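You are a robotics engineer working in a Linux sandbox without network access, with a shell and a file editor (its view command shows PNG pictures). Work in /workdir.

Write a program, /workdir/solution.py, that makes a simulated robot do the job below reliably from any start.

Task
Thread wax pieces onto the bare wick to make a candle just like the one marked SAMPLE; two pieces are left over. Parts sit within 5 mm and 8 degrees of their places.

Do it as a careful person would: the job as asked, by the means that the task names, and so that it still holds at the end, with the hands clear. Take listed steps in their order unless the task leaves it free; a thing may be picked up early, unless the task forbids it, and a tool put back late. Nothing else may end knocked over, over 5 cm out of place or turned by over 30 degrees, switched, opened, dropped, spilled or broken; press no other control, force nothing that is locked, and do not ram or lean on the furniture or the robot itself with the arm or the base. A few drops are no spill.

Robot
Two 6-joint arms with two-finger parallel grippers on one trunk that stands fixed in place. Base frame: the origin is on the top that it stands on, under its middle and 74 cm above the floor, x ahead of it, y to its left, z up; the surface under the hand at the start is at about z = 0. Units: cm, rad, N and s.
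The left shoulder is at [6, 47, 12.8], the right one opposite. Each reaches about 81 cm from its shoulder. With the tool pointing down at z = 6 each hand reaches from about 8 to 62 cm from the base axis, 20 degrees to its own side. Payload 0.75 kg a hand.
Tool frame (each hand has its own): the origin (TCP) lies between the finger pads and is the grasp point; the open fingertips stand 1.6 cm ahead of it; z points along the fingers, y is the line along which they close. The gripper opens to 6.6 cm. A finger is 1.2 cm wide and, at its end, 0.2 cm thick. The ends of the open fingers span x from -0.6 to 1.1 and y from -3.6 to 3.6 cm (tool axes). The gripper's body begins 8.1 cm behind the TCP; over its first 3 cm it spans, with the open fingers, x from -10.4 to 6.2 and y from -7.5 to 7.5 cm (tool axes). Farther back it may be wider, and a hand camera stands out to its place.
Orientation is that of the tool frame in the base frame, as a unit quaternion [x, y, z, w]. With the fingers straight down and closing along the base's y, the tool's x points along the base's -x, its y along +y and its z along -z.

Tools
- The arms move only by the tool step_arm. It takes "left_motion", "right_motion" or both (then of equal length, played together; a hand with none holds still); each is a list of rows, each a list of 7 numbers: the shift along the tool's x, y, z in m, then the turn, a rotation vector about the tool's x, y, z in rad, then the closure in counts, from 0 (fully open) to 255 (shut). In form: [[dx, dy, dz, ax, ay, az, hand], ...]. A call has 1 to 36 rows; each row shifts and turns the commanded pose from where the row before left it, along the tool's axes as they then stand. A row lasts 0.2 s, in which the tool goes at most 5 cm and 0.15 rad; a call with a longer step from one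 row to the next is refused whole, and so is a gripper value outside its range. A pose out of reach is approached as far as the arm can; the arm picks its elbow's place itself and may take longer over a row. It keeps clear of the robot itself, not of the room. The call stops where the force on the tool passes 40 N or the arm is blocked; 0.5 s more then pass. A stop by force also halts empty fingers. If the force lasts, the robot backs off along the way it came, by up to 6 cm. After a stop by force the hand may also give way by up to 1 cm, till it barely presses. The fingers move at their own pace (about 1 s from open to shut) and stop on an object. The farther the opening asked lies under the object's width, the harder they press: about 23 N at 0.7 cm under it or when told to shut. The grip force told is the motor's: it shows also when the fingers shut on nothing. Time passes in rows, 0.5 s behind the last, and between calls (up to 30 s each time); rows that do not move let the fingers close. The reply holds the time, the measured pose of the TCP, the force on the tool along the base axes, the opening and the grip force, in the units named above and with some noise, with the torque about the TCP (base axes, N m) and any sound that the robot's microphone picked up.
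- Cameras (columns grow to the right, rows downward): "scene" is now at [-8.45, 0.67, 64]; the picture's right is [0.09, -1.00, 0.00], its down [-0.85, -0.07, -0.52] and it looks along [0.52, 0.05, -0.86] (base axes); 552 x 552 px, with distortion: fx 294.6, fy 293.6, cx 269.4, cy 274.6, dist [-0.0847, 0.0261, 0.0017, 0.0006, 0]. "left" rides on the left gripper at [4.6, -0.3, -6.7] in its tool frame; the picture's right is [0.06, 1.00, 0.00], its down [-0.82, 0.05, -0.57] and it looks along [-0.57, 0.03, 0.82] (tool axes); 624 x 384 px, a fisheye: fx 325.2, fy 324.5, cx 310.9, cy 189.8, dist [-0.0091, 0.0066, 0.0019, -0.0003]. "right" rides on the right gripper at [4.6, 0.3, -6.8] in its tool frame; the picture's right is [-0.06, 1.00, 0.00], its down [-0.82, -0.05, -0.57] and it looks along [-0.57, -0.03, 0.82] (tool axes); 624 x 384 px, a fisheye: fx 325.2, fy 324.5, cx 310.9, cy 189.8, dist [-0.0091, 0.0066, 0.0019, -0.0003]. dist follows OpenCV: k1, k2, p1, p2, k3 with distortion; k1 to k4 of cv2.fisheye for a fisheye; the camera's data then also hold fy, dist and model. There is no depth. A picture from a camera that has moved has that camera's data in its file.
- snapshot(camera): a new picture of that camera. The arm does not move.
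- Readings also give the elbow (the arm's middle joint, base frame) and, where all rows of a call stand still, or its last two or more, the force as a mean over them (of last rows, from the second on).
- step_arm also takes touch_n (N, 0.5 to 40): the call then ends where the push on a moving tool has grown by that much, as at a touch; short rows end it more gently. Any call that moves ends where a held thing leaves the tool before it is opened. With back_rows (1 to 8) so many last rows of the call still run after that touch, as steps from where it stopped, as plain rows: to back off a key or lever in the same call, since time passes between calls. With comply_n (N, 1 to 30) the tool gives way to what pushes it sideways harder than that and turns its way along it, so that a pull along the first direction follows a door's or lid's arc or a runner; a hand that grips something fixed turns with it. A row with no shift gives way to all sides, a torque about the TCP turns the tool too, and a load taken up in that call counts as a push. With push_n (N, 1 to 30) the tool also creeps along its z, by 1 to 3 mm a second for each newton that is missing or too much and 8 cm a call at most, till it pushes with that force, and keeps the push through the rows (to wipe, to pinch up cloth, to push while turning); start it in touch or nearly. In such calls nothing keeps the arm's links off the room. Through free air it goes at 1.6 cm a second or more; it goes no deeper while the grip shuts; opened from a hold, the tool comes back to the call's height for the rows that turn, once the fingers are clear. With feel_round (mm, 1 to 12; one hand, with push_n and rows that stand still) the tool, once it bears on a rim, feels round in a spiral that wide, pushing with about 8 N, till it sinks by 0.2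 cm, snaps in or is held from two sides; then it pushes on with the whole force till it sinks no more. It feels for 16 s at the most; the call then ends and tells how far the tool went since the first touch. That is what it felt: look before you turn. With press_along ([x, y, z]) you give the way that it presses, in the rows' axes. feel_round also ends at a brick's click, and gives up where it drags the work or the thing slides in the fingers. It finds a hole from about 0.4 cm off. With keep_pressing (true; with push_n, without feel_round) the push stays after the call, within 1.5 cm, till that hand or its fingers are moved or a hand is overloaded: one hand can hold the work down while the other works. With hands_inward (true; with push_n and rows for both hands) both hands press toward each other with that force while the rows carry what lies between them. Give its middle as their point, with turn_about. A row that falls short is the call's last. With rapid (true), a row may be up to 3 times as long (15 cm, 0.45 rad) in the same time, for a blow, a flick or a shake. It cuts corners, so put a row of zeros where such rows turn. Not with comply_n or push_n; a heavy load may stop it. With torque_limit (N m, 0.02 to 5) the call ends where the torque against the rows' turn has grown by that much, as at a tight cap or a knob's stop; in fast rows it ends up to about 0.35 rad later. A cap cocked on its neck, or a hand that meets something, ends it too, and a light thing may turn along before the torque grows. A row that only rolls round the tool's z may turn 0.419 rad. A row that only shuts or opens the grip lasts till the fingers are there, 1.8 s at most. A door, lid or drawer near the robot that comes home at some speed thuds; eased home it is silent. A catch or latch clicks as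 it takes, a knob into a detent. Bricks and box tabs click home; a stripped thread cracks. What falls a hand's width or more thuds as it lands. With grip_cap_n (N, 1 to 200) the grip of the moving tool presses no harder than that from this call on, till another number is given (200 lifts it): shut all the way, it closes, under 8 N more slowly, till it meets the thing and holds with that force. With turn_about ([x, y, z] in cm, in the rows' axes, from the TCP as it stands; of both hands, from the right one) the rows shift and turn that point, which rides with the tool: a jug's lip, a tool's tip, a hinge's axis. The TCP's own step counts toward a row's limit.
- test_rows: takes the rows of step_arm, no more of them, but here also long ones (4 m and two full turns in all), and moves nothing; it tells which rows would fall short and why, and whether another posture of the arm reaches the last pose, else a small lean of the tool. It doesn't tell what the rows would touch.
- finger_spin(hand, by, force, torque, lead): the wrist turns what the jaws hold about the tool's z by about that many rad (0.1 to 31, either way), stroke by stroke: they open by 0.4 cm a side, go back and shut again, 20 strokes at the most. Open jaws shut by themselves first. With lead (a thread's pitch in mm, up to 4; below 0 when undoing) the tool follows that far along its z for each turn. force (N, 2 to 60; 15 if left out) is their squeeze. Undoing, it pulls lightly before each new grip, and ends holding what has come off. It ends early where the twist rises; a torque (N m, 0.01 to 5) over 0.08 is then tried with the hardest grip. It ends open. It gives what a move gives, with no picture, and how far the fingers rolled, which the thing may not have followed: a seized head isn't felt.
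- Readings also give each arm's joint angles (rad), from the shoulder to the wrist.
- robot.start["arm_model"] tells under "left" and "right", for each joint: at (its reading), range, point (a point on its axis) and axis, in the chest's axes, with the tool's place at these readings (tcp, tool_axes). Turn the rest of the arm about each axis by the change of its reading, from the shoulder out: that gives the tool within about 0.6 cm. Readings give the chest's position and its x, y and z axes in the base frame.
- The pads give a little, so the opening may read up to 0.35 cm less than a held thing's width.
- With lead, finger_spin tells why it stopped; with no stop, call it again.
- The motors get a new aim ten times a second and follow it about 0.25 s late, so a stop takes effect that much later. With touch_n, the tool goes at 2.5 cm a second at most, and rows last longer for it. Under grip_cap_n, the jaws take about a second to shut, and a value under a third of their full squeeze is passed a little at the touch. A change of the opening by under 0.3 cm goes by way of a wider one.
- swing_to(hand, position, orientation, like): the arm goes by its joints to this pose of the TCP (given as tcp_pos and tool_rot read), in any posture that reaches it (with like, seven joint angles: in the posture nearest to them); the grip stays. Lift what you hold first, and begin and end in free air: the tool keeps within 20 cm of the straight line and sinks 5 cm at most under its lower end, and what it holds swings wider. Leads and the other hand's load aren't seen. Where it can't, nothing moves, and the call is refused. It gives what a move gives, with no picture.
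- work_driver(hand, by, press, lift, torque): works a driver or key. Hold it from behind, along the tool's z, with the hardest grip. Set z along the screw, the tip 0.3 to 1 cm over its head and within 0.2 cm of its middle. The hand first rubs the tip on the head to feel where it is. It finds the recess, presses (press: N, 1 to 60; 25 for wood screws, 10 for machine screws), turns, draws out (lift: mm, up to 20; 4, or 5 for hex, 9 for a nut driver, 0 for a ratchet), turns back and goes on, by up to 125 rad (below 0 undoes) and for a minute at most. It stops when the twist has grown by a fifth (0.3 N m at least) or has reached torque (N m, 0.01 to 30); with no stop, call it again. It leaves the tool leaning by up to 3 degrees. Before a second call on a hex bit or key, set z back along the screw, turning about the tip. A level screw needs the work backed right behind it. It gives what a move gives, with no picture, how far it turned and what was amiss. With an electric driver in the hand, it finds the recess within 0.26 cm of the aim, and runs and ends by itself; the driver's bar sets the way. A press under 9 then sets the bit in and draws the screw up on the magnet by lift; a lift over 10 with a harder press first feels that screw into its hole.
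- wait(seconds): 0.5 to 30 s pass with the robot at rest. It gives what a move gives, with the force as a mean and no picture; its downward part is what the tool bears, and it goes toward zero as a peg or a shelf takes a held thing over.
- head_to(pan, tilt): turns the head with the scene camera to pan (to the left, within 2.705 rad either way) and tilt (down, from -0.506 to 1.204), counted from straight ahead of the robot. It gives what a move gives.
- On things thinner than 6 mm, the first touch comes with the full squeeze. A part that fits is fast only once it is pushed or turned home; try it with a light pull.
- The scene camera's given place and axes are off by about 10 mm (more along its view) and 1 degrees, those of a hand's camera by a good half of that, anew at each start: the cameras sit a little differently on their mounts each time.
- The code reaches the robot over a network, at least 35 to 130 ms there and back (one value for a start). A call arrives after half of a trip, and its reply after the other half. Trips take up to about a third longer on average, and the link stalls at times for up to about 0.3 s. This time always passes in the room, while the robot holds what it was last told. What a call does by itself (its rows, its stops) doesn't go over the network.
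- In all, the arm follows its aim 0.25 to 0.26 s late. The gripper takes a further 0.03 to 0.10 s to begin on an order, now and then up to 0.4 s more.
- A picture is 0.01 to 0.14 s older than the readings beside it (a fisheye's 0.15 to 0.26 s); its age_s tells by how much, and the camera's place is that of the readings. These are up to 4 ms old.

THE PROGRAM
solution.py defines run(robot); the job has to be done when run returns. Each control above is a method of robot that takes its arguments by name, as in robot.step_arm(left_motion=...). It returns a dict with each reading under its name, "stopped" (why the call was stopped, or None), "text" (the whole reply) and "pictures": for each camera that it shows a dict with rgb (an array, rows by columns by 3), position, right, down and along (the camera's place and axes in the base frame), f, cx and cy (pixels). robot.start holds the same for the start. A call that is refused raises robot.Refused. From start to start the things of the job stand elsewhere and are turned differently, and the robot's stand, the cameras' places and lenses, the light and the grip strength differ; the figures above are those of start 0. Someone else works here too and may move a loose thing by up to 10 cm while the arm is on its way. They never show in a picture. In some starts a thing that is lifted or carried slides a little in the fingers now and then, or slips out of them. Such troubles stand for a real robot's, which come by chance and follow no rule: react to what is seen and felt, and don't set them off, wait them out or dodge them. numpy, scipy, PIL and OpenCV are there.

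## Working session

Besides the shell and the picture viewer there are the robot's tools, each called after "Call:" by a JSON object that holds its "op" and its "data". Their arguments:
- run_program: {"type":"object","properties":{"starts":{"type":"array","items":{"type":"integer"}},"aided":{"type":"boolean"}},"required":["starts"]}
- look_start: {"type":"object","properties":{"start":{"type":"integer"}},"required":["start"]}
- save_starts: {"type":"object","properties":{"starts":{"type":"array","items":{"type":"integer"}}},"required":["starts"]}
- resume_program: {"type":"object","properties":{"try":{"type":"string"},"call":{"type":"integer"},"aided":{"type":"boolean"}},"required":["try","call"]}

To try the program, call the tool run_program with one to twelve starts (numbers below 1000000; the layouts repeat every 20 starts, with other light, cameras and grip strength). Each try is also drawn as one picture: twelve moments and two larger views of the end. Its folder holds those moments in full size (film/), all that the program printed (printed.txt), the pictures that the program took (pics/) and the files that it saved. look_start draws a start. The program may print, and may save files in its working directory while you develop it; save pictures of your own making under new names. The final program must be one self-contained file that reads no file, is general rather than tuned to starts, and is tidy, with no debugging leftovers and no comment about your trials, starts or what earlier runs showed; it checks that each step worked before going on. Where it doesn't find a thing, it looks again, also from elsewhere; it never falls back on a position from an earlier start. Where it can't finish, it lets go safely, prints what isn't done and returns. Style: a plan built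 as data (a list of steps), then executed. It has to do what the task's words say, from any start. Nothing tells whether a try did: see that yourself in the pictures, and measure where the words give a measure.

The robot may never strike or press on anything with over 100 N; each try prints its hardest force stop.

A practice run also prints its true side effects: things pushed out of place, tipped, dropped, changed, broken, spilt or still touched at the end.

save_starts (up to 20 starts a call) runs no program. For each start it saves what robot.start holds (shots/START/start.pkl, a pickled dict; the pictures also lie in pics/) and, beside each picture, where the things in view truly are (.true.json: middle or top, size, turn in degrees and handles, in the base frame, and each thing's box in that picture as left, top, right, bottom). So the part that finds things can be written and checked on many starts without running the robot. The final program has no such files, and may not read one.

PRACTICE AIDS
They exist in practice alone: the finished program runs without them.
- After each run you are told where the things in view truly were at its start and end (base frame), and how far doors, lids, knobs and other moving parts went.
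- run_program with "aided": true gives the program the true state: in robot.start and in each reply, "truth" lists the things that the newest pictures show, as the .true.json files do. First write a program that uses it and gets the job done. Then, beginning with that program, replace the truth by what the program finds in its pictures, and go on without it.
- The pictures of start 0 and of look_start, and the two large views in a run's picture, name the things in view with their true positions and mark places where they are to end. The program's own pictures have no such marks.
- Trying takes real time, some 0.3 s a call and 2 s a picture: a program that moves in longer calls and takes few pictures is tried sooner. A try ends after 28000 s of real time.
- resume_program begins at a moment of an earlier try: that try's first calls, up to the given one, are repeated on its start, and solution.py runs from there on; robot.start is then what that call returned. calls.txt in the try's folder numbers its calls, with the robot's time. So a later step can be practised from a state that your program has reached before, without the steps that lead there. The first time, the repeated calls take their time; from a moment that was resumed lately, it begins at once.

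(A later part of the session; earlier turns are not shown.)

```bash
cd /workdir; cat src/30_solids.py
```

```text
# ------------------------------------------------------------------ round things in pictures

@dataclass(frozen=True)
class Shape:
    """A convex round thing: its rings as (radius, height over its middle)."""
    name: str
    rings: tuple
    holed: bool = True

    @property
    def radius(self):
        return max(r for r, _ in self.rings)

    @property
    def height(self):
        return 2 * max(z for _, z in self.rings)


def mirrored(*rings):
    return tuple((r, s * z) for r, z in rings for s in (1, -1))


DISC = Shape("disc", mirrored((2.7, 0.55), (2.5, 0.75)))
SMALL_DISC = Shape("small disc", mirrored((2.4, 0.55), (2.2, 0.75)))
BEAD = Shape("bead", mirrored((2.2, 0.52), (1.96, 0.92), (1.3, 1.1)))
CONE = Shape("cone", ((2.0, -1.1), (2.0, -0.12), (0.85, 1.1)))
DISH = Shape("dish", mirrored((5.5, 0.5), (5.4, 0.6)), holed=False)
HOLE_RADIUS, HOLE_SINK = 0.3, 0.1


@dataclass
class Sighting:
    """Where a round thing is in a camera's frame, and how well the picture bears that out."""
    centre: np.ndarray
    axis: np.ndarray
    support: float = 0.0
    fill: float = 0.0
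    hole: float = 1.0

    @property
    def score(self):
        return self.support * self.fill * (0.8 + 0.2 * self.hole)


def outline(shape, centre, axis, count=96):
    """Points of a thing that lie on its outline as the camera sees it, evenly spaced."""
    angles = np.linspace(0, 2 * np.pi, 72, endpoint=False)
    frame = frame_along(axis)
    circle = np.column_stack([np.cos(angles), np.sin(angles)]) @ frame[:, :2].T
    points = np.vstack([centre + r * circle + z * axis for r, z in shape.rings])
    seen = points @ frame_along(unit(centre))
    flat = seen[:, :2] / np.maximum(seen[:, 2:], 0.5)
    hull = cv2.convexHull((1000 * flat).astype(np.float32), returnPoints=False).ravel()
    hull = np.r_[hull, hull[0]]
    way = np.r_[0, np.cumsum(np.linalg.norm(np.diff(flat[hull], axis=0), axis=1))]
    at = np.linspace(0, way[-1], count, endpoint=False)
    return np.column_stack([np.interp(at, way, points[hull, k]) for k in range(3)])


def outward(pixels):
    along = unit(np.roll(pixels, -1, axis=0) - np.roll(pixels, 1, axis=0))
    normals = np.column_stack([along[:, 1], -along[:, 0]])
    return normals * np.sign(np.sum(normals * (pixels - pixels.mean(axis=0))))


def find_edges(picture, like, pixels, normals, reach):
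    """Along each normal, the offset at which the thing's colour ends, and how plain that is."""
    steps = np.arange(-reach - 3, reach + 3.1, 0.5)
    at = pixels[:, None] + steps[:, None] * normals[:, None]
    colour, member = picture.sample(picture.root, at), picture.sample(like, at)
    slope = ndimage.gaussian_filter1d(colour, 1.6, axis=1, order=1) * 2
    shade = unit(ndimage.gaussian_filter1d(colour, 1.6, axis=1))
    brightening = np.sum(slope * shade, axis=2)
    strength = np.sqrt(0.25 * brightening ** 2 + 2 * np.maximum(np.sum(slope ** 2, axis=2) - brightening ** 2, 0))
    member = ndimage.uniform_filter1d(member, 5, axis=1)
    inside, outside = member[:, :-12], member[:, 12:]
    middle = strength[:, 6:-6]
    peak = (middle >= strength[:, 5:-7]) & (middle > strength[:, 7:-5])
    merit = peak * np.tanh(middle / 0.5) * (0.15 + 0.85 * inside) * (1 - 0.75 * outside)
    best = np.argmax(merit * np.exp(-0.5 * (steps[6:-6] / reach) ** 2), axis=1)
    rows = np.arange(len(best))
    before, here, after = (strength[rows, best + 6 + k] for k in (-1, 0, 1))
    fine = np.clip(0.5 * (before - after) / np.minimum(before - 2 * here + after, -1e-6), -0.5, 0.5)
    return steps[best + 6] + 0.5 * fine, merit[rows, best] * picture.shows(pixels, 2)


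def silhouette(picture, shape, sighting):
    mask = np.zeros(picture.light.shape, np.uint8)
    pixels = picture.pixel(outline(shape, sighting.centre, sighting.axis, 48))
    return cv2.fillPoly(mask, [np.round(pixels * 8).astype(np.int32)], 1, shift=3).astype(bool)


def hole_of(shape, centre, axis):
    """The mouth of the hole on the side that faces the camera."""
    return centre - np.sign(axis @ centre) * axis * (shape.height / 2 - HOLE_SINK)


def find_hole(picture, shape, centre, axis, within):
    """The darkest hole-like spot within so many cm of where the hole should be, and its contrast."""
    mouth = hole_of(shape, centre, axis)
    middle = picture.pixel(mouth)
    spokes = picture.pixel(mouth + HOLE_RADIUS * frame_along(axis)[:, :2].T) - middle
    spread = spokes.T @ spokes + 0.8 * np.eye(2)
    reach = within * picture.focal[0] / np.linalg.norm(mouth)
    half = int(2.4 * np.sqrt(np.linalg.eigvalsh(spread)[-1])) + 1
    size = half + int(reach) + 2
    grid = np.stack(np.meshgrid(*2 * [np.arange(-size, size + 1)]), axis=-1)
    patch = np.log(picture.sample(picture.rgb, grid + middle).mean(axis=2) + 12)
    offsets = grid[size - half:size + half + 1, size - half:size + half + 1]
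    radii = np.sqrt(np.sum(offsets @ np.linalg.inv(spread) * offsets, axis=2))
    core, ring = soft((0.8 - radii) / 0.3), soft((radii - 1.5) / 0.2) * soft((2.2 - radii) / 0.2)
    sectors = [ring * (offsets @ way > 0) for way in ((1, 1), (1, -1), (-1, 1), (-1, -1))]
    inner, *outer = (cv2.filter2D(patch, -1, k / k.sum()) for k in [core] + sectors)
    contrast = np.where(np.linalg.norm(grid, axis=2) <= reach + 1, np.min(outer, axis=0) - inner, 0)
    plain = np.maximum(contrast - 0.7 * contrast.max(), 0)
    labels = ndimage.label(plain > 0)[0]
    plain *= labels == labels.ravel()[np.argmax(plain)]
    if plain.sum() == 0:
        return middle, 0.0
    return middle + np.tensordot(plain, grid, 2) / plain.sum(), float(contrast.max())


def fit_outline(picture, like, shape, guess, axis_doubt, depth_doubt=3.0, reaches=(10, 7, 5, 3, 2, 2)):
    """Shifts and tips a guess until the thing's outline and its hole lie where the picture has them."""
    centre, axis = guess.centre.copy(), guess.axis.copy()
    for reach in reaches:
        points = outline(shape, centre, axis)
        normals = outward(picture.pixel(points))
        offsets, merit = find_edges(picture, like, picture.pixel(points), normals, reach)
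        rim = len(points)
        if shape.holed:
            mouth = hole_of(shape, centre, axis)
            spot, contrast = find_hole(picture, shape, centre, axis, 0.11 * reach)
            points, normals = np.vstack([points, mouth, mouth]), np.vstack([normals, np.eye(2)])
            offsets = np.r_[offsets, spot - picture.pixel(mouth)]
            merit = np.r_[merit, 2 * [8 * soft((contrast - 0.25) / 0.15)]]
        pixels = picture.pixel(points)
        tips = frame_along(axis)[:, :2].T
        motions = [np.tile(e, (len(points), 1)) for e in np.eye(3)] + [np.cross(t, points - centre) for t in tips]
        slopes = np.column_stack([np.sum((picture.pixel(points + 1e-3 * m) - pixels) * normals, axis=1) / 1e-3
                                  for m in motions])
        prior = np.diag([0.3, 0.3, 0.3] + 2 * [1 / axis_doubt])
        prior[:3, :3] += np.outer(unit(centre), unit(centre)) * (1 / depth_doubt - 0.3)
        pull = np.r_[0, 0, 0, tips @ np.cross(axis, guess.axis) / axis_doubt]
        lenient = np.r_[np.ones(rim), np.full(len(points) - rim, 3.0)]
        change = np.zeros(5)
        for spread in np.maximum(0.6, reach * np.array([0.6, 0.4, 0.25, 0.2])):
            weight = np.sqrt(merit) / (1 + ((offsets - slopes @ change) / (spread * lenient)) ** 2) * 0.6 / spread
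            change = np.linalg.lstsq(np.vstack([slopes * weight[:, None], prior]),
                                     np.r_[offsets * weight, pull], rcond=None)[0]
        centre, axis = centre + change[:3], turn(change[3:] @ tips) @ axis
        if centre[2] < 3:
            return Sighting(guess.centre, guess.axis)
    left = np.abs(offsets - slopes @ change)
    found = Sighting(centre, axis, float(np.mean((left < 1.0)[:rim] & (merit > 0.08)[:rim])))
    if shape.holed:
        found.hole = float(merit[-1] / 8 * soft((2.5 - np.hypot(*left[rim:])) / 1.0))
    inside = silhouette(picture, shape, found)
    found.fill = float(like[inside].mean()) if inside.any() else 0.0
    return found


def likely_places(picture, like, shape, guess, within, count=3):
    """Guesses shifted to where a patch of the colour has the thing's outline; within is in cm."""
    pixels = picture.pixel(outline(shape, guess.centre, guess.axis, 48))
    middle = pixels.mean(axis=0)
    half = int(1.3 * np.abs(pixels - middle).max()) + 3
    masks = [cv2.fillPoly(np.zeros((2 * half + 1,) * 2, np.float32),
                          [np.round((pixels - middle) * grow + half).astype(np.int32)], 1) for grow in (0.92, 1.08, 1.3)]
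    ring = masks[2] - masks[1]
    kernel = masks[0] / masks[0].sum() - 0.6 * ring / max(ring.sum(), 1)
    match = cv2.filter2D(like.astype(np.float32), -1, kernel, borderType=cv2.BORDER_CONSTANT)
    rows, columns = np.indices(match.shape)
    distance = np.linalg.norm(guess.centre)
    away = np.hypot(columns - middle[0], rows - middle[1]) * distance / picture.focal[0] / within
    match = np.where(away < 1, match - 0.1 * away ** 2, -1)
    places = []
    for _ in range(count):
        row, column = np.unravel_index(np.argmax(match), match.shape)
        if match[row, column] < 0.12:
            break
        swing = turn_between(picture.ray(middle), picture.ray(np.array([column, row], float)))
        places.append(Sighting(swing @ guess.centre, guess.axis))
        match[np.hypot(columns - column, rows - row) < 0.7 * half] = -1
    return places


def tipped(axis, degrees, count):
    """Axes that lean by so much from the given one, all the way round."""
    frame = frame_along(axis)
    return [turn(np.radians(degrees) * (frame @ [np.cos(a), np.sin(a), 0])) @ axis
            for a in np.linspace(0, 2 * np.pi, count, endpoint=False)]


def sight(picture, like, shape, guess, within, axis_doubt, other_axes=(), depth_doubt=3.0):
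    """The best fit of a thing of that likeness and shape near a guess; its score is 0 where there is none."""
    best = Sighting(guess.centre, guess.axis)
    if guess.centre[2] < 3:
        return best
    for axis in (guess.axis, *other_axes):
        for place in likely_places(picture, like, shape, Sighting(guess.centre, axis), within):
            fit = fit_outline(picture, like, shape, place, axis_doubt, depth_doubt)
            if fit.score > 0.15:
                fit = max(fit, fit_outline(picture, like, shape, fit, axis_doubt, depth_doubt), key=lambda f: f.score)
            if fit.score > best.score:
                best = fit
        if best.score > 0.8:
            break
    return best


# The open finger's outline near its end as the hand's camera sees it (tool frame, the +y finger).
FINGER_EDGE = np.array([(1.4, 4.38, -0.8), (0.9, 3.4, 1.6), (0.9, 3.3, 1.6), (-0.1, 3.3, 1.6), (-0.63, 3.3, -1.5)])


def fit_mount(picture, rot, pos):
    """Corrects the camera's axes and place in the tool frame by where the open fingers show."""
    dark = soft((0.55 * np.percentile(picture.light[:200], 65) - picture.light) / 12).astype(np.float32)
    edges = [FINGER_EDGE * [1, side, 1] for side in (1, -1)]

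    def seen(points, change):
        return picture.pixel((points - pos - change[:3]) @ rot @ turn(change[3:]))

    def solve(points, normals, targets, weight, change):
        slopes = np.column_stack([np.sum((seen(points, change + 1e-4 * e) - seen(points, change)) * normals, axis=1)
                                  for e in np.eye(6)]) / 1e-4
        misses = np.sum((targets - seen(points, change)) * normals, axis=1)
        prior = np.diag([2, 2, 2, 150, 150, 150])
        return change + np.linalg.lstsq(np.vstack([slopes * weight[:, None], prior]),
                                        np.r_[misses * weight, -prior @ change], rcond=None)[0]

    change, corners = np.zeros(6), []
    rows, columns = np.indices(dark.shape)
    for edge in edges:
        corner = seen(edge[2], change)
        wedge = cv2.fillPoly(np.zeros((101, 101), np.uint8), [np.round(seen(edge, change) - corner + 50).astype(np.int32)], 1)
        band = (cv2.dilate(wedge, np.ones((17, 17))) - wedge).astype(np.float32)
        match = cv2.filter2D(dark, -1, wedge / np.float32(wedge.sum()) - band / band.sum())
        match[np.hypot(columns - corner[0], rows - corner[1]) > 70] = -1
        corners += 2 * [np.unravel_index(np.argmax(match), match.shape)[::-1]]
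    for _ in range(3):
        change = solve(np.repeat([edge[2] for edge in edges], 2, axis=0), np.tile(np.eye(2), (2, 1)),
                       np.array(corners), np.ones(4), change)
    pieces = [(edge[k], edge[k + 1], edge[[0, 4]].mean(axis=0)) for edge in edges for k in (0, 2, 3)]
    points = np.vstack([np.linspace(a, b, 14)[1:-1] for a, b, _ in pieces])
    for reach in (9, 6, 4, 2, 2):
        pixels, normals = seen(points, change), []
        for a, b, inside in (seen(np.array(piece), change) for piece in pieces):
            normal = unit(b - a)[::-1] * [1, -1]
            normals += 12 * [normal * np.sign(normal @ (a - inside))]
        offsets, merit = find_edges(picture, dark, pixels, np.array(normals), reach)
        weight = np.sqrt(merit) / (1 + (2 * offsets / reach) ** 2) * 0.4
        change = solve(points, np.array(normals), pixels + offsets[:, None] * normals, weight, change)
    return rot @ turn(change[3:]), pos + change[:3], float(np.mean((np.abs(offsets) < 1) & (merit > 0.1)))
```

```bash
cd /workdir; cat src/35_candle.py
```

```text
# ------------------------------------------------------------------ the candle's parts

@dataclass(frozen=True)
class Piece:
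    colour: str
    shape: Shape

    def __str__(self):
        return f"{self.colour} {self.shape.name}"


PIECES = [Piece(colour, shape) for shape, colours in (
    (DISC, "blue pink green white"), (SMALL_DISC, "orange"), (BEAD, "white yellow purple green"), (CONE, "red"))
    for colour in colours.split()]
WAX_COLOURS = sorted({piece.colour for piece in PIECES})
DISH_LEVEL = 1.25    # the middle of a dish's plate over the table
WICK_TOP = 17.0      # the wick's tip over that middle
BOARD_HEIGHT = 0.9
MOVED_AT_MOST = 12.0


def height_of(layers):
    """How far the top of a stack is over the middle of its dish."""
    return DISH.height / 2 + sum(piece.shape.height for piece in layers)


def ridges(picture, foot, axis, heights, offsets, hidden):
    """On a grid along and across an axis, how much a strand as thick as the wick stands out there."""
    side = unit(np.cross(axis, foot))
    step = offsets[1] - offsets[0]
    core, flank = int(round(0.12 / step)), int(round(0.28 / step))
    wide = offsets[0] + step * np.arange(-flank, len(offsets) + flank)
    pixels = picture.pixel(foot + heights[:, None, None] * axis + wide[:, None] * side)
    strip = ndimage.gaussian_filter1d(picture.sample(picture.root, pixels), 1.2, axis=0)
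    shade = unit(strip.mean(axis=1, keepdims=True))
    strip = strip - 0.6 * shade * np.sum(strip * shade, axis=2, keepdims=True)
    left, way = strip[:, :len(offsets)], strip[:, 2 * flank:] - strip[:, :len(offsets)]
    size = np.sum(way ** 2, axis=2) + 1e-3
    response = 0
    for k in range(flank - core, flank + core + 1):
        rest = strip[:, k:k + len(offsets)] - left
        part = np.clip(np.sum(rest * way, axis=2) / size, 0, 1)
        response = response + np.tanh(np.linalg.norm(rest - part[..., None] * way, axis=2) / 0.35) / (2 * core + 1)
    shown = picture.shows(pixels) & (picture.sample(hidden, pixels) == 0)
    return response * shown[:, :len(offsets)] * shown[:, 2 * flank:], side


def find_wick(picture, foot, axis, low, high, within, hidden, slant=0.08):
    """The wick between two heights over a guessed foot, in the camera's frame.

    Gives the normal of the plane through camera and wick, and how plainly the wick stands out."""
    heights, offsets = np.arange(low, high, 0.1), np.arange(-within, within, 0.03)
    response, side = ridges(picture, foot, axis, heights, offsets, hidden.astype(np.float32))
    shown = (response > 0).mean(axis=1) > 0.7
    if shown.sum() < 8:
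        return side, 0.0
    heights, response = heights[shown], response[shown]
    middle, rows = heights.mean(), np.arange(len(heights))[:, None]
    slopes = np.linspace(-slant, slant, 41)
    sums = np.array([ndimage.map_coordinates(
        response, np.broadcast_arrays(rows, np.arange(len(offsets)) + slope * (heights[:, None] - middle) / 0.03),
        order=1).mean(axis=0) for slope in slopes])
    merit = sums - 0.02 * (slopes[:, None] / slant) ** 2 - 0.05 * (offsets / within) ** 2
    best_slope, best = np.unravel_index(np.argmax(merit), merit.shape)
    near = np.abs(offsets - offsets[best]) < 0.2
    weight = np.maximum(sums[best_slope] - 0.6 * sums[best_slope, best], 0) * near + 1e-9 * near
    point = foot + middle * axis + side * (weight @ offsets / weight.sum())
    normal = unit(np.cross(axis + slopes[best_slope] * side, point))
    return normal, float(sums[best_slope, best] - np.median(sums[best_slope]))


def stack_line(picture, foot, axis):
    """The foot and axis near a guess along which the most bands of wax colours are centred."""
    side = unit(np.cross(axis, foot))
    heights, offsets = np.arange(0, WICK_TOP, 0.2), np.arange(-7, 7.01, 0.1)
    pixels = picture.pixel(foot + heights[:, None, None] * axis + offsets[:, None] * side)
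    across = np.abs(np.arange(-3.4, 3.41, 0.1))
    kernel = (across < 2.3) / np.sum(across < 2.3) - (across > 2.4) / np.sum(across > 2.4)
    bands = np.array([cv2.filter2D(picture.sample(picture.likeness(colour), pixels), -1, np.tile(kernel / 5, (5, 1)))
                      for colour in WAX_COLOURS if colour != "white"])
    rows, columns = np.arange(len(heights))[:, None], np.flatnonzero(np.abs(offsets) < 3.5)
    slopes = np.linspace(-0.08, 0.08, 17)
    merit = np.array([bands[:, rows, columns + np.round(slope * heights[:, None] / 0.1).astype(int)].max(axis=1).sum(axis=0)
                      for slope in slopes]) - 20 * slopes[:, None] ** 2
    slope, column = np.unravel_index(np.argmax(ndimage.gaussian_filter(merit, 1)), merit.shape)
    return foot + offsets[columns[column]] * side, unit(axis + slopes[slope] * side)


def band_profile(picture, piece, foot, axis, heights):
    """For a piece standing at each height: how much its front has its colour, and how well its borders fit."""
    side = unit(np.cross(axis, foot))
    front = np.cross(axis, side)
    shape, like = piece.shape, picture.likeness(piece.colour)
    levels = [z + shape.height / 2 for r, z in shape.rings if r == shape.radius]
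    levels, arc, flanks = np.linspace(min(levels), max(levels), 5), np.linspace(-60, 60, 9), [-90, 90]

    def mean_at(radius, degrees, rises):
        angles = np.radians(degrees)
        ring = radius * (np.outer(np.cos(angles), front) + np.outer(np.sin(angles), side))
        points = foot + (heights[:, None] + rises)[..., None, None] * axis + ring
        return picture.sample(like, picture.pixel(points)).mean(axis=(1, 2))

    wide = mean_at(shape.radius - 0.25, flanks, levels) - mean_at(shape.radius + 0.25, flanks, levels)
    below = mean_at(shape.radius, arc, levels[0] - np.array([0.3, 0.5]))
    return mean_at(shape.radius, arc, levels), np.maximum(wide, 0) / 2 + (1 - below) / 2


def read_stack(picture, foot, axis):
    """The pieces on a dish from the bottom up, and how well the worst of them shows."""
    foot, axis = stack_line(picture, foot, axis)
    step = 0.1
    heights = np.arange(-3, WICK_TOP + 3, step)
    best = (0.0, [], 0.0)
    for farther in np.arange(-3, 3.1, 0.75):
        place = foot + farther * unit(foot - axis * (foot @ axis))
        profiles = {piece: band_profile(picture, piece, place, axis, heights) for piece in PIECES}
        stacks = {level: (-0.01 * (height - height_of([])) ** 2, [], 1.0) for level, height in enumerate(heights[:70])}
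        for level in range(len(heights)):
            if level not in stacks:
                continue
            total, layers, worst = stacks[level]
            for piece in (piece for piece in PIECES if piece not in layers):
                front, borders = (profile[level] for profile in profiles[piece])
                gain = front * (borders if piece.colour == "white" else 0.5 + borders) - 0.5
                for slip in (-1, 0, 1):
                    top = level + int(round(piece.shape.height / step)) + slip
                    stack = (total + gain - 0.08 * abs(slip), layers + [piece], min(worst, front))
                    if stack[0] > stacks.get(top, (-np.inf,))[0]:
                        stacks[top] = stack
        best = max(best, *stacks.values(), key=lambda stack: stack[0])
    return best[1], float(best[2])


# ------------------------------------------------------------------ the table in the scene camera

TABLE = np.mgrid[-14:62:0.4, -52:52:0.4]


def places_on_table(picture, like, shape, count):
    """Where on the table, best first, a patch of that likeness has the thing's size."""
    height = shape.height / 2 + BOARD_HEIGHT / 2
    grid = np.stack([*TABLE, np.full(TABLE.shape[1:], height)], axis=-1)
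    local = picture.to_camera(grid)
    pixels = picture.pixel(local)
    shown = picture.shows(pixels) & (local[..., 2] > 0.5 * np.linalg.norm(local, axis=-1))
    radii = 0.4 * np.hypot(*np.mgrid[-20:21, -20:21])
    core, ring = radii < shape.radius - 0.1, np.abs(radii - shape.radius - 1.1) < 0.6
    match = cv2.filter2D(picture.sample(like, pixels) * shown, -1, core / core.sum() - 0.8 * ring / ring.sum())
    places = []
    for _ in range(count):
        best = np.unravel_index(np.argmax(match), match.shape)
        if match[best] < 0.25:
            break
        places.append(grid[best])
        match[np.linalg.norm(grid - grid[best], axis=-1) < 1.5 * shape.radius] = 0
    return places


def hidden_by_candle(picture, foot, height):
    """The pixels that a dish and a stack so high on it cover."""
    up = UP @ picture.rot
    dish = silhouette(picture, Shape("dish", mirrored((DISH.radius + 0.3, 0.6))), Sighting(picture.to_camera(foot), up))
    stack = Shape("stack", mirrored((3.6, height / 2)))
    return dish | silhouette(picture, stack, Sighting(picture.to_camera(foot + height / 2 * UP), up))


def fit_on_table(picture, like, shape, place, axis_doubt):
    """The middle of a thing near a place on the table, and how well its outline and size fit there."""
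    fit = fit_outline(picture, like, shape, Sighting(picture.to_camera(place), UP @ picture.rot), axis_doubt, reaches=(4, 3, 2, 2))
    centre = picture.on_level(picture.pixel(fit.centre), place[2])
    size = np.log(np.linalg.norm(picture.to_camera(centre)) / np.linalg.norm(fit.centre))
    return centre, fit.score * np.exp(-0.5 * (size / 0.15) ** 2)


def lit(picture):
    return soft((picture.light - 0.65 * np.percentile(picture.light, 70)) / 15)


def find_dishes(picture, layers, old_sample, old_dish):
    """The middles of the sample's dish and of the one with these layers on it; None for one that is not seen."""
    white = picture.likeness("white") * lit(picture)
    stacked = np.maximum(white, picture.likeness(*(colour for colour in WAX_COLOURS if colour != "white")))
    dishes = []
    for place in places_on_table(picture, np.maximum(white, picture.likeness("blue")), DISH, 6):
        centre, score = fit_on_table(picture, stacked if layers else white, DISH, np.r_[place[:2], DISH_LEVEL], 0.02)
        column = Sighting(picture.to_camera(centre + 8 * UP), UP @ picture.rot)
        column = silhouette(picture, Shape("candle", mirrored((2.0, 7))), column)
        shares = [picture.likeness(colour)[column].sum() / (column.sum() + 1) for colour in WAX_COLOURS if colour != "white"]
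        dishes.append((centre, score, np.minimum(shares, 0.04).sum() / 0.04))

    def near(dish, old):
        return old is None or np.linalg.norm(dish[0] - old) < MOVED_AT_MOST

    sample = max((dish for dish in dishes if dish[2] > 3.5 and near(dish, old_sample)), key=lambda dish: dish[2], default=[None])
    dish = max((dish for dish in dishes if dish is not sample and dish[1] > 0.3 and near(dish, old_dish)),
               key=lambda dish: dish[1], default=[None])
    return sample[0], dish[0]


def find_pieces(picture, pieces, hidden):
    """The middles of these loose pieces, leaving out those that are not seen."""
    found = {}
    for colour in WAX_COLOURS:
        alike = [piece for piece in pieces if piece.colour == colour]
        if not alike:
            continue
        like = picture.likeness(colour) * ~hidden * (lit(picture) if colour == "white" else 1)
        places = places_on_table(picture, like, alike[0].shape, 4 + len(alike))
        fits = [[fit_on_table(picture, like, piece.shape, place, 0.15) for place in places] + 2 * [(None, 0.12)]
                for piece in alike]
        choice = max(permutations(range(len(places) + 2), len(alike)),
                     key=lambda choice: np.prod([fit[k][1] for fit, k in zip(fits, choice)]))
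        found.update({piece: fit[k][0] for piece, fit, k in zip(alike, fits, choice) if k < len(places)})
    return found
```

```bash
cd /workdir; cat src/40_arm.py
```

```text
# ------------------------------------------------------------------ the arms

JOINTS = [0, 1, 3, 4, 5, 6]
# The hand as spheres (x, y, z, radius) in the tool frame, fingers first.
FINGER_SPHERES = [(x, s * y, z, r) for s in (1, -1) for x, y, z, r in (
    (0.4, 3.5, 1.0, 0.6), (0.2, 3.8, -0.5, 1.0), (0.1, 4.2, -2.3, 1.6),
    (1.5, 4.4, -4.8, 1.5), (-1.5, 4.4, -4.8, 1.5), (0.0, 4.4, -6.8, 2.2))]
HAND_SPHERES = np.array(FINGER_SPHERES + [(0.3, y, -9.3, 2.7) for y in (-5.5, -2.7, 0, 2.7, 5.5)] + [
    (5.3, 0, -8.2, 1.3), (-8.5, 0, -12, 3.2), (-5, 0, -12, 2), (0, 0, -12.5, 3.6), (0, 0, -16.5, 3.8)])
LINK_RADIUS = 4.2
OPEN_WIDTH = 6.6
FRICTION = np.array([0.008, 0.012, 0.009, 0.005, 0.005, 0.009])    # how far each joint trails its command
RUN_UP = 1.5


class Trouble(Exception):
    """A step did not work; the message says what was seen."""


class Arm:
    """One arm: its kinematics, its last command and its last readings."""

    def __init__(self, robot, side):
        self.robot, self.side = robot, side
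        model = robot.start["arm_model"][side]
        chest = np.array(robot.start["chest position"], float)
        axes = orthonormal(robot.start["chest axes"])
        self.at = np.array(model["at"])[JOINTS]
        self.limits = np.array(model["range"])[JOINTS]
        self.points = np.array(model["point"])[JOINTS] @ axes.T + chest
        self.axes = unit(np.array(model["axis"])[JOINTS] @ axes.T)
        self.tcp_at = axes @ model["tcp"] + chest
        self.rot_at = axes @ orthonormal(model["tool_axes"])
        self.shoulder = self.points[1]
        self.grip = 0
        self.lag = self.way = None
        self.read(robot.start)
        self.aim_at_reading()

    def read(self, reply):
        x, y, z, w = reply[self.side + "_tool_rot"]
        sine = max(np.linalg.norm([x, y, z]), 1e-12)
        self.pos = np.array(reply[self.side + "_tcp_pos"], float)
        self.rot = turn(np.array([x, y, z]) / sine * 2 * np.arctan2(sine, w))
        self.q = np.array(reply[self.side + "_joint angles"], float)[JOINTS]
        self.width = reply[self.side + "_width"]

    def aim_at_reading(self):
        self.aim_pos, self.aim_rot, self.aim_q = self.pos.copy(), self.rot.copy(), self.q.copy()

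    def forward(self, q):
        """The TCP, the tool's axes, and each joint's point and axis at these angles."""
        rot, shift, points, axes = np.eye(3), np.zeros(3), [], []
        for point, axis, angle in zip(self.points, self.axes, q - self.at):
            point, axis = rot @ point + shift, rot @ axis
            step = turn(axis * angle)
            rot, shift = step @ rot, step @ (shift - point) + point
            points.append(point)
            axes.append(axis)
        return rot @ self.tcp_at + shift, rot @ self.rot_at, np.array(points), np.array(axes)

    def heading_to(self, point):
        return float(np.arctan2(point[1] - self.shoulder[1], point[0] - self.shoulder[0]))

    def solve(self, pos, rot, seed=None):
        """Joint angles for a pose, or None where the arm does not reach it."""
        if seed is None:
            sign = self.axes[0][2]
            waist = self.at[0] + sign * (self.heading_to(pos) - self.heading_to(self.points[4]))
            seed = np.array([waist, 0.1, 1.7, 0.0, 1.2, 0.0])
            _, level, _, axes = self.forward(seed)
            wanted = turn_between(rot[:, 2], level[:, 2]) @ rot[:, 0]
            seed[5] = np.arctan2(np.cross(level[:, 0], wanted) @ axes[5], level[:, 0] @ wanted)
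        q = np.array(seed, float)
        for _ in range(40):
            tcp, now, points, axes = self.forward(q)
            error = np.r_[pos - tcp, rotvec_of(rot @ now.T)]
            if np.abs(error).max() < 1e-5:
                q[5] = (q[5] + np.pi) % (2 * np.pi) - np.pi
                inside = (q > self.limits[:, 0] + 0.04) & (q < self.limits[:, 1] - 0.04)
                return q if inside.all() and q[4] > 0.15 and q[2] > 0.3 else None
            step = np.linalg.lstsq(np.vstack([np.cross(axes, tcp - points).T, axes.T]), error, rcond=None)[0]
            q += step * min(1.0, 0.4 / np.abs(step).max())
        return None

    def spheres(self, q):
        """The hand, the forearm and the upper arm as spheres in the base frame."""
        tcp, rot, points, _ = self.forward(q)
        links = np.vstack([np.linspace(points[4], points[2], 8), np.linspace(points[2], points[1], 7)[1:5]])
        return np.vstack([np.column_stack([HAND_SPHERES[:, :3] @ rot.T + tcp, HAND_SPHERES[:, 3]]),
                          np.column_stack([links, np.full(len(links), LINK_RADIUS)])])

    def joint_line(self, q0, q1, step=3.6):
        """Joint angles from q0 to q1, each within one row of the one before."""
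        poses = [self.forward(q)[:2] for q in np.linspace(q0, q1, 7)]
        rows = max(max(np.linalg.norm(b[0] - a[0]) / step, np.linalg.norm(rotvec_of(b[1] @ a[1].T)) / 0.12)
                   for a, b in zip(poses, poses[1:]))
        return list(np.linspace(q0, q1, int(np.ceil(6 * rows)) + 2)[1:])

    def straight(self, q0, pos, rot, step):
        """Joint angles that take the TCP from q0 straight to a pose, or None."""
        start, start_rot = self.forward(q0)[:2]
        swing = rotvec_of(rot @ start_rot.T)
        count = int(np.ceil(max(np.linalg.norm(pos - start) / step, np.linalg.norm(swing) / 0.1, 1e-3)))
        path = [q0]
        for part in np.linspace(0, 1, count + 1)[1:]:
            q = self.solve(start + part * (pos - start), turn(part * swing) @ start_rot, path[-1])
            if q is None or np.abs(q - path[-1]).max() > 0.6:
                return None
            path.append(q)
        return path[1:]

    def rows(self, path):
        pos, rot, rows = self.aim_pos, self.aim_rot, []
        for q in path:
            next_pos, next_rot = self.forward(q)[:2]
            rows.append([float(v) for v in (*rot.T @ (next_pos - pos) / 100, *rotvec_of(rot.T @ next_rot), self.grip)])
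            pos, rot = next_pos, next_rot
        return rows

    def follow(self, path, **options):
        """Moves through these joint angles and comes to rest at the last."""
        path = list(path) + [path[-1]]
        for first in range(0, len(path), 36):
            part = path[first:first + 36]
            reply = self.robot.step_arm(**{self.side + "_motion": self.rows(part)}, **options)
            self.read(reply)
            self.aim_q = part[-1]
            self.aim_pos, self.aim_rot = self.forward(self.aim_q)[:2]
            if reply["stopped"] or np.linalg.norm(self.pos - self.aim_pos) > 3 or np.abs(self.q - self.aim_q).max() > 0.12:
                self.aim_at_reading()
                raise Trouble(f"the {self.side} arm stopped short ({reply['stopped'] or 'held back'})")

    def go_straight(self, pos, rot, step=2.0):
        path = self.straight(self.aim_q, pos, rot, step)
        if path is None:
            raise Trouble(f"the {self.side} arm does not reach that far")
        self.follow(path)

    def slide(self, shift, step=2.0):
        """Shifts the commanded pose, so that the hand keeps its lag."""
        self.go_straight(self.aim_pos + shift, self.aim_rot, step)

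    def come_down_to(self, pos, rot, within, tries=4):
        """Brings the readings to a pose, each joint arriving the way it will go on downward.

        Friction then holds every joint back by the same amount each time, so that the lag can be allowed for."""
        goal = self.solve(pos, rot, self.aim_q)
        above, below = (self.solve(pos + way * RUN_UP * UP, rot, goal) for way in (1, -1))
        if goal is None or above is None or below is None:
            raise Trouble(f"the {self.side} arm does not reach that far")
        if self.lag is None:
            self.way = np.where(below - goal < 0.002, -1, 1)
            self.lag = self.way * FRICTION
        back = -self.way * np.maximum(np.abs(above - goal), 2.8 * FRICTION)
        for attempt in range(tries):
            aim = goal + self.lag
            self.follow(self.joint_line(self.aim_q, aim + back, 2.5) + [aim + part * back for part in (1, 0.6, 0.3, 0.1, 0)])
            miss = np.linalg.norm(self.forward(self.q)[0] - pos)
            self.lag = self.lag + (0.7 if miss < 0.25 else 1) * (goal - self.q)
            note("  come down", attempt, self.forward(self.q)[0] - pos, "lag", (self.lag * 1000).round(), self.way)  # DEV
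            if miss < within:
                break

    def set_width(self, width):
        self.grip = int(round(np.clip(255 * (1 - width / OPEN_WIDTH), 0, 255)))
        self.read(self.robot.step_arm(**{self.side + "_motion": [[0, 0, 0, 0, 0, 0, self.grip]]}))


class Hand(Arm):
    """An arm with the camera that rides on it."""

    def __init__(self, robot, side):
        super().__init__(robot, side)
        picture = Picture(robot.start["pictures"][side])
        self.cast = picture.cast
        self.given_mount = self.rot_at.T @ picture.rot, self.rot_at.T @ (picture.pos - self.tcp_at)
        self.mount = fit_mount(picture, *self.given_mount)
        self.up = UP    # how the true upright looks to this hand at the wick

    def look(self):
        """A new picture, placed by the mount as the fingers show it; notes the tool's pose at that time."""
        picture = Picture(self.robot.snapshot(camera=self.side)["pictures"][self.side], self.cast)
        if self.grip == 0 and self.width > OPEN_WIDTH - 0.1 and self.mount[2] < 0.9:
            self.mount = max(self.mount, fit_mount(picture, *self.given_mount), key=lambda mount: mount[2])
        self.rot = picture.rot @ self.given_mount[0].T
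        self.pos = picture.pos - self.rot @ self.given_mount[1]
        picture.rot, picture.pos = self.rot @ self.mount[0], self.pos + self.rot @ self.mount[1]
        return picture

    def to_tool(self, sighting):
        """The middle and the axis, in the tool frame, of a thing that this camera saw."""
        return self.mount[0] @ sighting.centre + self.mount[1], self.mount[0] @ sighting.axis

    def from_tool(self, centre, axis):
        return Sighting((centre - self.mount[1]) @ self.mount[0], axis @ self.mount[0])


def gaps(spheres, cylinders):
    """For each sphere, how far it is from the nearest upright cylinder (x, y, radius, top)."""
    cylinders = np.asarray(cylinders, float)
    aside = np.linalg.norm(spheres[:, None, :2] - cylinders[:, :2], axis=2) - cylinders[:, 2]
    above = spheres[:, None, 2] - cylinders[:, 3]
    outside = np.hypot(np.maximum(aside, 0), np.maximum(above, 0))
    return (outside + np.minimum(np.maximum(aside, above), 0)).min(axis=1) - spheres[:, 3]


def gap_between(a, b):
    return float((np.linalg.norm(a[:, None, :3] - b[:, :3], axis=2) - a[:, None, 3] - b[:, 3]).min())
```

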